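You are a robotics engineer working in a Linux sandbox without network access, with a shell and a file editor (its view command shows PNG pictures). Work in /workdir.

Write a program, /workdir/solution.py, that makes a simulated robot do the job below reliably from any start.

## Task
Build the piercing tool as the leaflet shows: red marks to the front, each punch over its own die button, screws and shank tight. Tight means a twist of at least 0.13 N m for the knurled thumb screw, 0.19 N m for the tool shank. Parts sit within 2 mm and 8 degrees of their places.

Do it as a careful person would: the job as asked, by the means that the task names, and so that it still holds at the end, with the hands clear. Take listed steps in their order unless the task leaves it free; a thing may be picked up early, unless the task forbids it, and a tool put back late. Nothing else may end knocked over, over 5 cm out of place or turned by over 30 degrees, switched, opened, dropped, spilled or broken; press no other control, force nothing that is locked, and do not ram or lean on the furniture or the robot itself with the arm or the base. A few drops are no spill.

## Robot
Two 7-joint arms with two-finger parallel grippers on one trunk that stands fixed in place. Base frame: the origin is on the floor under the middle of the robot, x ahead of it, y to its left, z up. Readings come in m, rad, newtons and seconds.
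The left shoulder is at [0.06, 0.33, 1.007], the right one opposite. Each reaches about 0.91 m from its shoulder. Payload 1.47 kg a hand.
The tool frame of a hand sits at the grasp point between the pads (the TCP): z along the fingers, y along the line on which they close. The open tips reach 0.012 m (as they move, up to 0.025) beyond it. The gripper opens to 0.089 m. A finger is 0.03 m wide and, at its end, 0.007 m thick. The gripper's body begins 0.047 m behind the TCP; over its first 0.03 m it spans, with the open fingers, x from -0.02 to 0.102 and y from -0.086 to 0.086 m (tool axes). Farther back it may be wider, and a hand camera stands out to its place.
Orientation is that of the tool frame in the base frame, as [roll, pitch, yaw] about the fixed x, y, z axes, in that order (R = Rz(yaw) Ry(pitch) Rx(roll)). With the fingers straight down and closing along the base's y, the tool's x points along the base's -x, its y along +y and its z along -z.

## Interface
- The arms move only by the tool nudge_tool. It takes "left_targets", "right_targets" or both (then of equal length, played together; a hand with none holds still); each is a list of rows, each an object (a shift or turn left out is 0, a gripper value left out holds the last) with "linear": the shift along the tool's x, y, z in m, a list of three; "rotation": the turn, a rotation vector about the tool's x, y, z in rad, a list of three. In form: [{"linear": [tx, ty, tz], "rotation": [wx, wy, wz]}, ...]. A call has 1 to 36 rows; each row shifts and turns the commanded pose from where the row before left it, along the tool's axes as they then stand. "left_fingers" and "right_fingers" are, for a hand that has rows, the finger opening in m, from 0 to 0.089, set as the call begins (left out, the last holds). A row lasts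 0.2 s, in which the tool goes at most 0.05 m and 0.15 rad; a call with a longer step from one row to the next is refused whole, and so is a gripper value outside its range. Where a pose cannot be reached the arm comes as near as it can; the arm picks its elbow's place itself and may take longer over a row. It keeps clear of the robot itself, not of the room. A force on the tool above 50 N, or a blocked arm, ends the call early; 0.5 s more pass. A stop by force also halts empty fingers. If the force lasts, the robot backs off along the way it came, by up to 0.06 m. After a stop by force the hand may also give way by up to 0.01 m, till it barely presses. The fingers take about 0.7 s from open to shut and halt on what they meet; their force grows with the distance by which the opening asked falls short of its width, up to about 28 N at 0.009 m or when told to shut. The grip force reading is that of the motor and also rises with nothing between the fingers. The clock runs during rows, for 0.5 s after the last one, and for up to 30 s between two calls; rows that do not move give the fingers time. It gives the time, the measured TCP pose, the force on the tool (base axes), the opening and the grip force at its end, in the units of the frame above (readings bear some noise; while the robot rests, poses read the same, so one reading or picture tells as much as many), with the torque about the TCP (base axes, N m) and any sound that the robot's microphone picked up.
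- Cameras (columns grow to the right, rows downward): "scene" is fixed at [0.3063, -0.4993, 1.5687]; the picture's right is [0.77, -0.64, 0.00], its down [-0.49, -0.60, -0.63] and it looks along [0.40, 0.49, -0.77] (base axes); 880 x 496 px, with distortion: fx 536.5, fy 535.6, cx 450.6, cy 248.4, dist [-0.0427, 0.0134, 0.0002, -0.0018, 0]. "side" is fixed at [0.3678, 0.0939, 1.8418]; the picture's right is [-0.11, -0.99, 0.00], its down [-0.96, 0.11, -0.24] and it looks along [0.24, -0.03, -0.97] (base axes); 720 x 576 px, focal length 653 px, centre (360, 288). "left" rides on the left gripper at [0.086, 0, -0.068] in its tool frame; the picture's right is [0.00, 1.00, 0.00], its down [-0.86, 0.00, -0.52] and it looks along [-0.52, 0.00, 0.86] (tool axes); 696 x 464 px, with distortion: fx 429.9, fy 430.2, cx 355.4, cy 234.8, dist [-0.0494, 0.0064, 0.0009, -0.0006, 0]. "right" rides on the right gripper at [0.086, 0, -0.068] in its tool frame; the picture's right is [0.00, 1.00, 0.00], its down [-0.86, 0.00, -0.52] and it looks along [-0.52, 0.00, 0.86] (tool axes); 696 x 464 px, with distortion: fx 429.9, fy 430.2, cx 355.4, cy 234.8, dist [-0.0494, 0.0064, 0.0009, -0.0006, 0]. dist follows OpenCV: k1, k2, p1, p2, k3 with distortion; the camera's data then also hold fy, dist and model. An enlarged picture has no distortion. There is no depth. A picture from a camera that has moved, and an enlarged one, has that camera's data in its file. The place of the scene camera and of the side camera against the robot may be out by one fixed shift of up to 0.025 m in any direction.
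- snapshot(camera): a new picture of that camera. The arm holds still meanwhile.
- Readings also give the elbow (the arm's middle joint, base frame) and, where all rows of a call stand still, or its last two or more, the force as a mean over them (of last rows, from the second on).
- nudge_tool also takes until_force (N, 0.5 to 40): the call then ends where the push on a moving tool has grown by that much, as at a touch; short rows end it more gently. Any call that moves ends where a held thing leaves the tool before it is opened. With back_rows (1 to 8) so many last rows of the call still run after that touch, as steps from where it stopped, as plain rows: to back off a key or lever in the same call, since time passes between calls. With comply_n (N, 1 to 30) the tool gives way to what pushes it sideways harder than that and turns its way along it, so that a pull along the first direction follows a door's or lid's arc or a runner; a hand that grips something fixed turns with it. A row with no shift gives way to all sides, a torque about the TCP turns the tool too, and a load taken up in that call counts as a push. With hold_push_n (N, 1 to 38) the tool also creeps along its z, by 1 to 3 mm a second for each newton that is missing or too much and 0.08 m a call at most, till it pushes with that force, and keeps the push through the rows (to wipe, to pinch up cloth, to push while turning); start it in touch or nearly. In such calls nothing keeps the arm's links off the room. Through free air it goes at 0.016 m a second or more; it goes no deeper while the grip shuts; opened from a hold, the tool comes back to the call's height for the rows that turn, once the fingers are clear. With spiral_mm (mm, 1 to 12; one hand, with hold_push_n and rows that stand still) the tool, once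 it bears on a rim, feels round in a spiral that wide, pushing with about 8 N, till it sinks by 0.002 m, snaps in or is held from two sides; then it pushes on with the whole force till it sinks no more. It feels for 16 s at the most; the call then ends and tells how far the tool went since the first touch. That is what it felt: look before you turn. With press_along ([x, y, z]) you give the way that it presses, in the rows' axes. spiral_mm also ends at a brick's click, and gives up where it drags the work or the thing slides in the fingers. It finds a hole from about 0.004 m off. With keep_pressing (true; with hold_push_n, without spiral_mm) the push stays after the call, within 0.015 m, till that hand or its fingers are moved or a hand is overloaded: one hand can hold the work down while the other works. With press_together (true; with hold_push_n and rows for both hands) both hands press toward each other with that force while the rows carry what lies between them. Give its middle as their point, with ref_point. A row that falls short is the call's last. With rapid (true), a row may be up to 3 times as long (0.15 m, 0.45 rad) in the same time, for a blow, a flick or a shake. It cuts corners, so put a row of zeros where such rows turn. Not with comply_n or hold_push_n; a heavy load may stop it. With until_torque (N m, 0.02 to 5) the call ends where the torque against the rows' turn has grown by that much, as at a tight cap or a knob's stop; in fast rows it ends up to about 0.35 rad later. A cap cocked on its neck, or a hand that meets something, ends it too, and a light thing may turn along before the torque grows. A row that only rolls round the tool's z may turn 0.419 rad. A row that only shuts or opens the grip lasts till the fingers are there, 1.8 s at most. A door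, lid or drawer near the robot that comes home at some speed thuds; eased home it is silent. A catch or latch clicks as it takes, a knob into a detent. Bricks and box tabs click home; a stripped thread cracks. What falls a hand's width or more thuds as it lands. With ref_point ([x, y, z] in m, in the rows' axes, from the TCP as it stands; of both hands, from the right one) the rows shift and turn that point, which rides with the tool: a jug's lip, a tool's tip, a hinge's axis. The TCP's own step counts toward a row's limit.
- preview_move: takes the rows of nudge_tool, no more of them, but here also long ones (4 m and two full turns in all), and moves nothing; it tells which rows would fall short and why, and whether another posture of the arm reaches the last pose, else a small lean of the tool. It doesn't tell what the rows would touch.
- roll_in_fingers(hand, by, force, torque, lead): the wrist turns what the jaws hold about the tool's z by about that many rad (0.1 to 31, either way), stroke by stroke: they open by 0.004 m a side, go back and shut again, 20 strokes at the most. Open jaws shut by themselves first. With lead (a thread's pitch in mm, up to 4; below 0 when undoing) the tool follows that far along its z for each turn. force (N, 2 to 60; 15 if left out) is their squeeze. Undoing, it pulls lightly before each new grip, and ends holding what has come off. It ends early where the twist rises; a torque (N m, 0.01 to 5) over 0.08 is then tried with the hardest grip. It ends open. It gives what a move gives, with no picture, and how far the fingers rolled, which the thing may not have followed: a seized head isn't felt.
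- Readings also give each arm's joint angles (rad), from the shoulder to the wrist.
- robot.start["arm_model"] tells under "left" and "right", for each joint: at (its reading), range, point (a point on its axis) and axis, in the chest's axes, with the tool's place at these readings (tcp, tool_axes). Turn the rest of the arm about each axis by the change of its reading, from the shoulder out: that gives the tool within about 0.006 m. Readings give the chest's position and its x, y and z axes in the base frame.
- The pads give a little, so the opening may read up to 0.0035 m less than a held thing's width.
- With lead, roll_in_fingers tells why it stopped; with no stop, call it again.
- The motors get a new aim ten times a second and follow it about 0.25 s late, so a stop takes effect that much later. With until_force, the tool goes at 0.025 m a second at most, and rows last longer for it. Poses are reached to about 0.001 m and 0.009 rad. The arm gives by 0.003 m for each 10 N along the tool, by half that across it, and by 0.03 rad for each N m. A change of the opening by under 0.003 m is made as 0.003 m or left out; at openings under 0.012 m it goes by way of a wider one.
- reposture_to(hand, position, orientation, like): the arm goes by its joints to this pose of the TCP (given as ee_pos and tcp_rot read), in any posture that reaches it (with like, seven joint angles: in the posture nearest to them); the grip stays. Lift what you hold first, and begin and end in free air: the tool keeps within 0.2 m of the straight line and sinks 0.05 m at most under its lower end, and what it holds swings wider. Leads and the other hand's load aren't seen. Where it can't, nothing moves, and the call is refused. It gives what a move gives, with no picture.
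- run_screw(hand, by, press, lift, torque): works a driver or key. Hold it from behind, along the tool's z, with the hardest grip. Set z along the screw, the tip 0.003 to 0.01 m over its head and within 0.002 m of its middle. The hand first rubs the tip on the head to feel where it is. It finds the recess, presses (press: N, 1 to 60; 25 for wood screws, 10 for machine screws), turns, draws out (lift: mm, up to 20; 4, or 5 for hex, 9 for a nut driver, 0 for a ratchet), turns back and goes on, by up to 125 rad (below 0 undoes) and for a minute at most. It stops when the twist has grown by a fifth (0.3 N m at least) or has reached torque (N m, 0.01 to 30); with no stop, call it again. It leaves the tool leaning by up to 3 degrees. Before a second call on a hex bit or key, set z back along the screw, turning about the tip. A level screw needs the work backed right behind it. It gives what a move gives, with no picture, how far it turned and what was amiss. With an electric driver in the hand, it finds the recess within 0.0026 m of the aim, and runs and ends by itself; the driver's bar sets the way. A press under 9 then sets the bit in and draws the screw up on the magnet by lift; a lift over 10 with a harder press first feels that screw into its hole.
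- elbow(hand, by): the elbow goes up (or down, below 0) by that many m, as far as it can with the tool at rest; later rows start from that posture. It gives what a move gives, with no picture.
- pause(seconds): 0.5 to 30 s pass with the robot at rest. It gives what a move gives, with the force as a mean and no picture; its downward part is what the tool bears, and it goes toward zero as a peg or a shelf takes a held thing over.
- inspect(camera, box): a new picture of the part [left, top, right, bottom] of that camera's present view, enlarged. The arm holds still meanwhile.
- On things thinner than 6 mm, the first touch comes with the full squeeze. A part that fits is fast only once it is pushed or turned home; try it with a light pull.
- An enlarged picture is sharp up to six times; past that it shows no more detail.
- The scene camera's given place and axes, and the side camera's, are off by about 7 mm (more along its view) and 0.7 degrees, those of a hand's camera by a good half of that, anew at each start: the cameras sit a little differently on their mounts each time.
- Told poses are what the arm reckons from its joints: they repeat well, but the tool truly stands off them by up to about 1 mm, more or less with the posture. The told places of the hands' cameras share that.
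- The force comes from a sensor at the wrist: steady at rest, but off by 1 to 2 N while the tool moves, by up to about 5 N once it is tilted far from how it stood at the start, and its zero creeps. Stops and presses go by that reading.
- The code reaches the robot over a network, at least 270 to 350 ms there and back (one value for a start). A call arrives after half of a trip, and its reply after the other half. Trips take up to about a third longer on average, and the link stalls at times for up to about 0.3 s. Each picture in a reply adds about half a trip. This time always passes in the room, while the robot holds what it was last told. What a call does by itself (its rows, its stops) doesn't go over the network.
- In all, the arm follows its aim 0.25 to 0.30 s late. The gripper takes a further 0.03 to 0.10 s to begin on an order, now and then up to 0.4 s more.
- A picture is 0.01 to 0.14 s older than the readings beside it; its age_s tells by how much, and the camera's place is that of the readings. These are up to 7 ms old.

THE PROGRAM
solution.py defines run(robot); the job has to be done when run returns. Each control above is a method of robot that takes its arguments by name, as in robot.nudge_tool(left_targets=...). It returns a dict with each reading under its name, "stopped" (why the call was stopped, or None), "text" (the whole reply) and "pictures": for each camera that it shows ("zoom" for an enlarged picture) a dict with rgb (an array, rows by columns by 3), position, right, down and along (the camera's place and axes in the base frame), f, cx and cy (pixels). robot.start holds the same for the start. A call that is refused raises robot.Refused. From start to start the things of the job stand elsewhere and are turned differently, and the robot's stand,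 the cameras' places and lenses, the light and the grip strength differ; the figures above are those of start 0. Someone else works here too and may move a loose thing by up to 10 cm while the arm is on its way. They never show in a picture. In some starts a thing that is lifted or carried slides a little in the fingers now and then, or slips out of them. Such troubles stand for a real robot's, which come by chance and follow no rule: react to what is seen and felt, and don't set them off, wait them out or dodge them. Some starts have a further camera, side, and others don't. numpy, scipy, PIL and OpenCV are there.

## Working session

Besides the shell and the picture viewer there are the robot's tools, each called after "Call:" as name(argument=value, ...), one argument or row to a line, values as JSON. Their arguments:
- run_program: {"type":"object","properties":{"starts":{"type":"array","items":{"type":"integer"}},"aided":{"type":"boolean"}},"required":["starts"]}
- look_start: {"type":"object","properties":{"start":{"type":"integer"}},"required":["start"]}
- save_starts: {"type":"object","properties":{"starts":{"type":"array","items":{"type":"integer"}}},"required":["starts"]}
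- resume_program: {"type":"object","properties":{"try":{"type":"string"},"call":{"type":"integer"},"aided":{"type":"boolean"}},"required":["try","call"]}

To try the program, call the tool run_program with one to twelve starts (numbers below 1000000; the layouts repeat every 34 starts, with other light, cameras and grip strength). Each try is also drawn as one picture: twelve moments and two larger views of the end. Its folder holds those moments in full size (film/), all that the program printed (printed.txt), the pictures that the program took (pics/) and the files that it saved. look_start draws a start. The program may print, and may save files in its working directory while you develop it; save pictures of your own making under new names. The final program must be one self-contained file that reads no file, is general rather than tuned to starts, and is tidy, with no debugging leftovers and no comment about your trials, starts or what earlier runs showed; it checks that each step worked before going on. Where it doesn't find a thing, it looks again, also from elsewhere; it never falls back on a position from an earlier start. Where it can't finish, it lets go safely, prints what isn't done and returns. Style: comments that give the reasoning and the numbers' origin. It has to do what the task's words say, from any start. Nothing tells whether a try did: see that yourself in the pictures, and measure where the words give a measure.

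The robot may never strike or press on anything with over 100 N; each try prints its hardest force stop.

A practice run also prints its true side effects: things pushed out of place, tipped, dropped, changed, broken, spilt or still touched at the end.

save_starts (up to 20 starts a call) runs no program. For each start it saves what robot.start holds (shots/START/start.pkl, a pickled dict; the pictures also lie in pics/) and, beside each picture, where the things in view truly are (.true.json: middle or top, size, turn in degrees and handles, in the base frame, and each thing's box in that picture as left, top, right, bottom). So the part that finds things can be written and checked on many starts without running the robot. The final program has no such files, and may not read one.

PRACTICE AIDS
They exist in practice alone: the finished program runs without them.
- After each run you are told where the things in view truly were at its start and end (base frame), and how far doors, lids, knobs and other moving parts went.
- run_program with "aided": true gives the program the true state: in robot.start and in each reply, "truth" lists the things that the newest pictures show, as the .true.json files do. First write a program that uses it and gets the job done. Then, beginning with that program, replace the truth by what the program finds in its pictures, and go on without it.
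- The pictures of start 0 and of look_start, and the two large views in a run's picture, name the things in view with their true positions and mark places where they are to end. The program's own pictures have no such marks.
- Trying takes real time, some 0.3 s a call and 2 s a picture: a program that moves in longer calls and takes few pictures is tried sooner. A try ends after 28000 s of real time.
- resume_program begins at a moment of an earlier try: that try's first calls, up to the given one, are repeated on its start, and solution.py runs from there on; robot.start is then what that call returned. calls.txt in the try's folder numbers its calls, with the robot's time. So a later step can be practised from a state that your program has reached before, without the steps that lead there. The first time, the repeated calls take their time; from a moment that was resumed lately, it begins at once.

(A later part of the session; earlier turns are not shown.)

```bash
cd /workdir && sed -n 341,700p src/h_job.py
```

```text
                note('rack', desc(plan, rack))
                if np.isfinite(plan.cost):
                    self.slide(rack, plan)
        raise Trouble('the rack is not back in its place')

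    def slide(self, part, plan):
        arm, gap = plan.arm, plan.width + 2 * ROOM
        try:
            self.grasp(part, plan)
            way = plan.place.frame @ inverse(on_floor(part.frame, plan.place.frame[2, 3]))
            arm.move(way @ arm.aim, 0.3, until_force=15)
            note('slid', arm.force, arm.stopped)
        finally:
            arm.set_fingers(gap)
            self.withdraw(arm, 30 * MM)

    # ---- putting it in

    def look_across(self, arm):
        """Measure a long part's swing with the other hand's camera, as the hand that holds it sees it end on."""
        part, other = self.held, self.other(arm)
        hidden = self.scene.screens(part) + [solid.moved(arm.tool) for solid in finger_solids(arm.gap) + HAND_BODY]
        points, goals = carry(part.frame, part.shape.skin), []
        # Of two places, the one is taken from which the pillars and the fingers hide less of it.
        for bearing in np.array([120, 145]) * DEG * other.side:
            spot = np.minimum(part.middle + 0.38 * turn(bearing * EZ)[:, 0], [np.inf, other.fence - 0.27, np.inf])
            way = part.middle - spot
            goal = pose([*spot[:2], 1.0], leaning(0.7 * np.arctan2(way[1], way[0]), 70 * DEG))
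            if other.rehearse(other.path(other.aim, goal) + [goal] + other.path(goal, other.park)):
                eye = (goal @ other.mount)[:3, 3]
                goals.append((np.any([solid.hides(eye, points, 2 * MM) for solid in hidden], 0).sum(), goal))
        if not goals:
            return
        other.move(min(goals, key=lambda pair: pair[0])[1])
        view = other.look(carry(part.frame, part.shape.hull), 15 * MM)
        other.move(other.park)
        top = carry(part.frame, 2 * part.shape.middle)
        doubt = spread_about(self.in_hand, 2 * part.shape.middle, (2 * MM,) * 3 + (0.2 * DEG, 4 * DEG, 0.2 * DEG))
        fits = [fit([view], part.shape, turned_about(part.frame, top, swing * DEG * arm.tool[:3, 1]),
                    SEARCH[2:] + (0.2,), doubt, hidden) for swing in range(-15, 16, 3)]
        found = max(fits, key=lambda found: found.support)
        note('across', ds(part.frame, found.frame), round(found.support, 2), round(found.surplus), view=view, shape=part.shape, frame=found.frame, hidden=hidden)
        if found.surplus > 12:
            # The arms disagree about places, so only the swing is taken over.
            swing = turn_vector(found.frame[:3, :3] @ part.frame[:3, :3].T) @ arm.tool[:3, 1]
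            part.frame = turned_about(part.frame, top, swing * arm.tool[:3, 1])
            self.in_hand = inverse(arm.tool) @ part.frame

    def check_grip(self, plan):
        """A plan holds while the part is about where it was taken, and the arm still reaches its place."""
        above = shifted(plan.place.frame, EZ * (plan.place.entry + 10 * MM)) @ inverse(self.in_hand)
        if np.any(apart(self.in_hand, inverse(plan.tool)) > (4 * MM, 5 * DEG)) or plan.arm.spare_reach(above) < 0:
            raise Trouble('it has moved in the fingers')

    def line_up(self, part, plan, doubtful=False):
        """Measure the held part and its guide in one picture; returns where its place then is."""
        arm, (goal, guide, entry, _) = plan.arm, plan.place
        mouth = carry(shifted(goal, EZ * entry), part.shape.hull * [1, 1, 0])
        view = arm.look(np.vstack([carry(arm.tool @ self.in_hand, part.shape.hull), mouth]),
                        (50 if part.is_plate else 22) * MM)
        self.measure_held(arm, view)
        if doubtful and not (part.is_plate or part.shape.lines):
            self.look_across(arm)
        self.check_grip(plan)
        # What this picture does not tell is left as the arm has seen it before.
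        doubt = (1 * MM, 1 * MM, 0.5 * MM, 1e-4, 1e-4, 0.3 * DEG)
        found = fit_around(view, guide.shape, guide.frame @ arm.offsets.setdefault(guide.name, pose()),
                           doubt, self.scene.solids(guide))
        if found.support > 0.4:
            arm.offsets[guide.name] = inverse(guide.frame) @ found.frame
        note('guide', ds(guide.frame, found.frame), round(found.support, 2), view=view, shape=guide.shape, frame=found.frame, hidden=self.scene.solids(guide))
        return guide.frame @ arm.offsets[guide.name] @ inverse(guide.frame) @ goal

    def insert(self, part, plan):
        arm, entry, relief = plan.arm, plan.place.entry, self.scene.relief(part)

        def height():
            return (arm.tool @ self.in_hand)[2, 3] - goal[2, 3]

        def miss():
            return np.hypot(*(carry(arm.tool @ self.in_hand, part.leading) - carry(goal, part.leading))[:, :2].T).max()

        def hover():
            arm.settle(shifted(goal, EZ * (entry + 3 * MM)) @ inverse(self.in_hand), carry(self.in_hand, part.leading),
                       0.3 * MM, lambda aside: relief.rise(aside, self.hand_and_load(arm.gap), 2) < 0)

        def lower():
            """Slowly where it may meet something: at the mouth and at the bottom. Returns how far it swerved."""
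            end, heights, above = plan.drop if plan.drop > 0.5 * MM else -2 * MM, [height()], arm.tool
            while heights[-1] > end:
                slow = heights[-1] > entry - 3 * MM or heights[-1] < end + 6 * MM
                heights.append(max(end, heights[-1] - (1.3 if slow else 4) * MM))
            arm.follow([shifted(arm.aim, EZ * (h - heights[0])) for h in heights[1:] + [end]], until_force=12)
            note('went to', ds(goal, arm.tool @ self.in_hand), arm.force, arm.stopped and arm.stopped[:20])
            return np.hypot(*(arm.tool - above)[:2, 3])
        self.travel(arm, shifted(plan.place.frame, EZ * entry) @ inverse(self.in_hand))
        goal = self.line_up(part, plan)
        arm.move(shifted(goal, EZ * (entry + 10 * MM)) @ inverse(self.in_hand), 0.6)
        hover()
        # The chamfers catch within about 1 mm. If two tries fail, try in a ring round the spot,
        # every other time in a wider one. A profile whose turn is not well known is tried turned, too.
        offsets = [at_mm(yaw=yaw * DEG) for yaw in (8, -8) if (part.fallen or part.is_punch) and part.turns < ROUND]
        radius, step = (2.5, 30) if self.troubles % 2 else (1.3, 60)
        offsets += [at_mm(yaw=yaw * DEG) @ at_mm(side * radius, yaw=-yaw * DEG)
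                    for yaw in range(0, 180, step) for side in (1, -1)]
        for attempt, offset in enumerate([pose(), pose()] + offsets):
            # Each miss may have shifted it in the fingers, so each try is measured anew.
            goal = self.line_up(part, plan, attempt > 0 or self.troubles > 0) @ offset
            note('miss', ds(goal, arm.tool @ self.in_hand))
            if miss() > 0.45 * MM or not entry + MM < height() < entry + 6 * MM:
                hover()
            if miss() > 1.2 * MM:
                continue
            # A chamfer that has caught pushes the hand toward the hole, so it goes on from where that stops it.
            for _ in range(3):
                if lower() < 0.7 * MM or not arm.stopped or height() < plan.drop + 2 * MM:
                    break
            if height() < max(plan.drop + 2 * MM, entry - 8 * MM):
                break
            arm.lift(entry + 4 * MM - height())
        else:
            raise Trouble('it does not go in')
        stuck = height() > plan.drop + 2.5 * MM
        self.let_go(arm, goal @ inverse(offset), arm.load + 2 * RELEASE)
        if stuck:
            raise Trouble('it has not gone right down')

    def locate(self, part, arm, heights=(0,)):
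        """Where a picture shows a part that should be at its frame, or at one of these heights above it."""
        hidden = self.scene.screens(part)
        view = arm.look(carry(part.frame, part.shape.hull), 15 * MM + max(heights) / 3)
        doubt = (0.7 * MM, 0.7 * MM, 2 * MM, 0.3 * DEG, 0.3 * DEG, DEG)
        fits = [fit([view], part.shape, shifted(part.frame, EZ * height), SEARCH[3:] + (0.2,), doubt, hidden)
                for height in heights]
        if fits[0].support < 0.55:
            fits[0] = fit_around(view, part.shape, part.frame, doubt, hidden)
        # A picture from above tells heights poorly, so another than the expected one has to show plainly.
        best = max(fits, key=lambda found: found.support + 0.1 * (found is fits[0]))
        frame = turned_to_lines(view, part.shape, best.frame)
        score = likeness([view], part.shape, frame, hidden, 0.1)
        note('placed', ds(part.frame, frame), round(score, 2), [round(f.support, 2) for f in fits[:5]], view=view, shape=part.shape, frame=frame, hidden=hidden)
        if score < 0.4 or np.hypot(*(frame - part.frame)[:2, 3]) > 3 * MM:
            raise Trouble('it is not seen in its seat')
        return frame

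    def check_seated(self, part, arm):
        if self.locate(part, arm, np.arange(0, part.entry, 4 * MM))[2, 3] > part.frame[2, 3] + 2.5 * MM:
            raise Trouble('it has not gone right down')

    def square_up(self, part):
        """Feel that a button is right down, and turn it back under the fingertips if it spun as it dropped.

        Its flat leaves it about 10 degrees of play each way, which is more than the job allows.
        """
        arm, tool = Planner(self.arms, self.scene, part).touch()
        down = False
        for attempt in range(7):
            self.travel(arm, part.frame @ tool, 25 * MM)
            seen = self.locate(part, arm)
            error = wrap(yaw_of(seen) - yaw_of(part.frame))
            if down and abs(error) < (2.2 + attempt / 3) * DEG:
                return
            middle = pose([*seen[:2, 3], part.frame[2, 3]], part.frame[:3, :3])
            arm.move(middle @ at_mm(z=14) @ tool, fingers=0)
            # The last 4 mm press with about 4 N. The button follows two thirds of the turn.
            arm.follow([middle @ at_mm(z=z) @ tool for z in (10, 6, 3, 0, -2, -4, -4)]
                       + [middle @ at_mm(z=-4, yaw=-share * error) @ tool for share in (0.4, 0.8, 1.2, 1.5, 1.5)])
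            # A button that stands proud stops the tips higher, and an empty seat not at all.
            down = -2.7 * MM < (arm.tool @ inverse(tool) - middle)[2, 3] < 2 * MM
            note('pressed', error / DEG, ds(middle, arm.tool @ inverse(tool)), arm.force)
            arm.lift(20 * MM)
        raise Trouble('it does not sit square in its seat')

    def reach_to_turn(self, part, stroke, seat):
        """Bring the open hand round a part that stands in or over its seat. Returns the fingers' gap."""
        part.frame, gap = pose(part.frame[:3, 3], seat[:3, :3]), stroke.width + 2 * ROOM
        note('strokes', stroke.cost, stroke.arm.name, stroke.angle / DEG, np.arcsin(stroke.tool[2, 0]) / DEG, stroke.tool[:3, 3] * 1e3)
        self.reach_for(part, stroke.arm, stroke.tool, gap)
        part.frame = pose(part.frame[:3, 3], seat[:3, :3])
        return gap

    @staticmethod
    def close_to_turn(stroke):
        stroke.arm.set_fingers(0)
        if abs(stroke.arm.gap - stroke.width) > 2.5 * MM:
            raise Trouble('the fingers did not close on it as they should')

    def centre(self, part):
        """Turn a punch against its stop, where the pads slip on, and back to the middle of its play.

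        Its round head hides how it has turned in the fingers and as it dropped. The oblong
        one has 10 degrees of play each way, which is more than the job allows.
        """
        seat, far = part.frame, 3 * part.play
        stroke = Planner(self.arms, self.scene, part, choice=HEAD_GRIPS).stroke(seat, far, far)
        if np.isinf(stroke.cost):
            return print(f'{part.name}: no hand has room to centre it, so it stays as it was put in')
        arm, gap = stroke.arm, self.reach_to_turn(part, stroke, seat)
        self.close_to_turn(stroke)
        arm.follow(swing(part, stroke, 0, far, 0.6))
        note('at the stop', arm.force, arm.torque, arm.gap)
        arm.follow(swing(part, stroke, far, far - part.play, 0.3))
        arm.set_fingers(gap)
        part.frame = seat
        self.withdraw(arm, self.rise_over(part, arm.tool, gap))
        self.check_seated(part, arm)

    def tighten(self, part):
        """Run a threaded part down in strokes, till the wrist feels more than the twist asked for."""
        seat = shifted(self.scene.seat_of(part).frame, -EZ * part.thread)
        stroke = Planner(self.arms, self.scene, part).stroke(seat, LAST_STROKE)
        if np.isinf(stroke.cost):
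            raise Trouble('no hand has room to turn it')
        arm, gap, turned, firm = stroke.arm, self.reach_to_turn(part, stroke, seat), 0, 0
        # The threads are four to five turns long.
        for count in range(int(9 * 2 * np.pi / stroke.angle)):
            self.close_to_turn(stroke)
            if firm == 3:
                # A stop by torque swings the hand back, so the last stroke has none, and lets go while it turns.
                arm.follow(swing(part, stroke, 0, 0.85 * LAST_STROKE, 0.6))
                note('last stroke', arm.force, arm.torque)
                arm.follow(swing(part, stroke, 0.85 * LAST_STROKE, LAST_STROKE, 0.3), fingers=gap)
                return self.withdraw(arm, self.rise_over(part, arm.tool, gap))
            stop = arm.follow(swing(part, stroke, 0, stroke.angle), until_torque=1.08 * part.twist)
            angle = np.pi / 2 - wrap(yaw_of(arm.tool @ inverse(seat @ stroke.tool)) + np.pi / 2)
            # The pull that ends on letting go shows where the axis truly is: the arm gives 0.15 mm for each newton.
            pull = arm.force
            arm.set_fingers(gap)
            note('stroke %d turned %.0f' % (count, angle / DEG), pull - arm.force, part.frame[:3, 3] * 1e3, stop and stop[:50])
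            part.frame = shifted(part.frame, (pull - arm.force) * [0.07 * MM, 0.07 * MM, 0])
            arm.follow(swing(part, stroke, angle, 0))
            if stop or count % 3 == 2:
                with suppress(Trouble):
                    part.frame[2, 3] = max(self.locate(part, arm)[2, 3], seat[2, 3])
                arm.follow(swing(part, stroke, 0, 0))
            # A black head shows its height poorly, so having run most of the thread also tells that it is down.
            turned += angle
            down = part.frame[2, 3] < seat[2, 3] + 2.5 * MM or turned > 3.7 * 2 * np.pi
            # It is tight once three strokes have met the twist there. Not every stroke
            # does, for the pads slip over the knurl at little more than that.
            firm += down and 'torque' in (stop or '')
        raise Trouble('it does not get tight')

    # ---- the whole

    def plan(self, part, distrust):
        held = self.held and Grip(inverse(self.in_hand), self.arm.load, np.zeros(ROUND))
        return Planner(self.arms, self.scene, part, held).next_move(distrust)

    def advance(self, part):
        """Make the next move with a part."""
        if not part.seated:
            # A grip that has failed twice is changed if there is a good place for that, and later in any case.
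            plan = self.plan(part, {2: 200, 5: np.inf}.get(self.troubles, 0))
            note(part.name, desc(plan, part))
            if isinstance(plan, (Push, Drag)):
                return self.push(part, plan)
            if not self.held:
                self.take(part, plan)
            if plan.place.guide is None:
                return self.set_down(part, plan)
            self.insert(part, plan)
            if plan.place.guide.name != part.guide:
                return
            if not part.shape.lines:
                self.check_seated(part, plan.arm)
            # Each arm has its own small error, so the place that both go by is the one by design.
            part.frame, part.seated = plan.place.frame, True
        if part.shape.lines:
            self.square_up(part)
        if part.play:
            self.centre(part)
        if part.twist:
            self.tighten(part)
        part.done = True

    def take_stock(self, part):
        """After trouble: see whether the part is still in the hand, and else where it is."""
        arm = self.arm
        if self.held:
            part.frame, arm.load = arm.tool @ self.in_hand, None
            arm.set_fingers(0)
            if arm.gap > 5 * MM:
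                arm.load = arm.gap
                return
            self.held = None
            if self.troubles == 1:
                # One slip says nothing against a grip.
                arm.tried.clear()
        if not arm.parked:
            arm.set_fingers(max(arm.gap + 2 * RELEASE, 13 * MM))
            self.withdraw(arm, 30 * MM)
        self.find(part)
        part.seated = self.scene.is_seated(part)
        if part.seated:
            seat = self.scene.seat_of(part).frame
            part.frame = shifted(seat, EZ * np.clip(part.frame[2, 3] - seat[2, 3], -part.thread, 0))

    def fit_part(self, part):
        self.troubles, unsure = 0, part.frame is None
        for arm in self.arms:
            arm.tried = []
        for _ in range(16):
            try:
                if unsure:
                    self.take_stock(part)
                unsure = False
                self.advance(part)
            except (Trouble, self.robot.Refused) as trouble:
                print(f'{part.name}: {trouble}')
                note('TROUBLE', part.name, trouble)
                self.troubles, unsure = self.troubles + 1, True
            if part.done or self.troubles > 7:
                break
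        return part.done

    def stand_clear(self):
        """Put down what is still held and take the hands away."""
        if self.held:
            with suppress(Trouble, self.robot.Refused):
                plan = self.plan(self.held, np.inf)
                (self.insert if plan.place.guide else self.set_down)(self.held, plan)
        with suppress(Trouble, self.robot.Refused):
            self.travel(self.arm, self.arm.park)


def run(robot):
    job = Job(robot)
    try:
        job.survey()
        # Each step rests on those before it, so the first that fails ends the work.
        if all(job.fit_part(part) for part in job.scene.parts) and job.pushed:
            job.put_rack_back()
    except Exception as trouble:
        # Whatever the cause, nothing is to stay in the hands.
        print(f'Stopped: {trouble}')
    job.stand_clear()
    undone = [part.name for part in job.scene.parts if not part.done]
    print('Not done: ' + ', '.join(undone) if undone else 'The piercing tool is built.')
```

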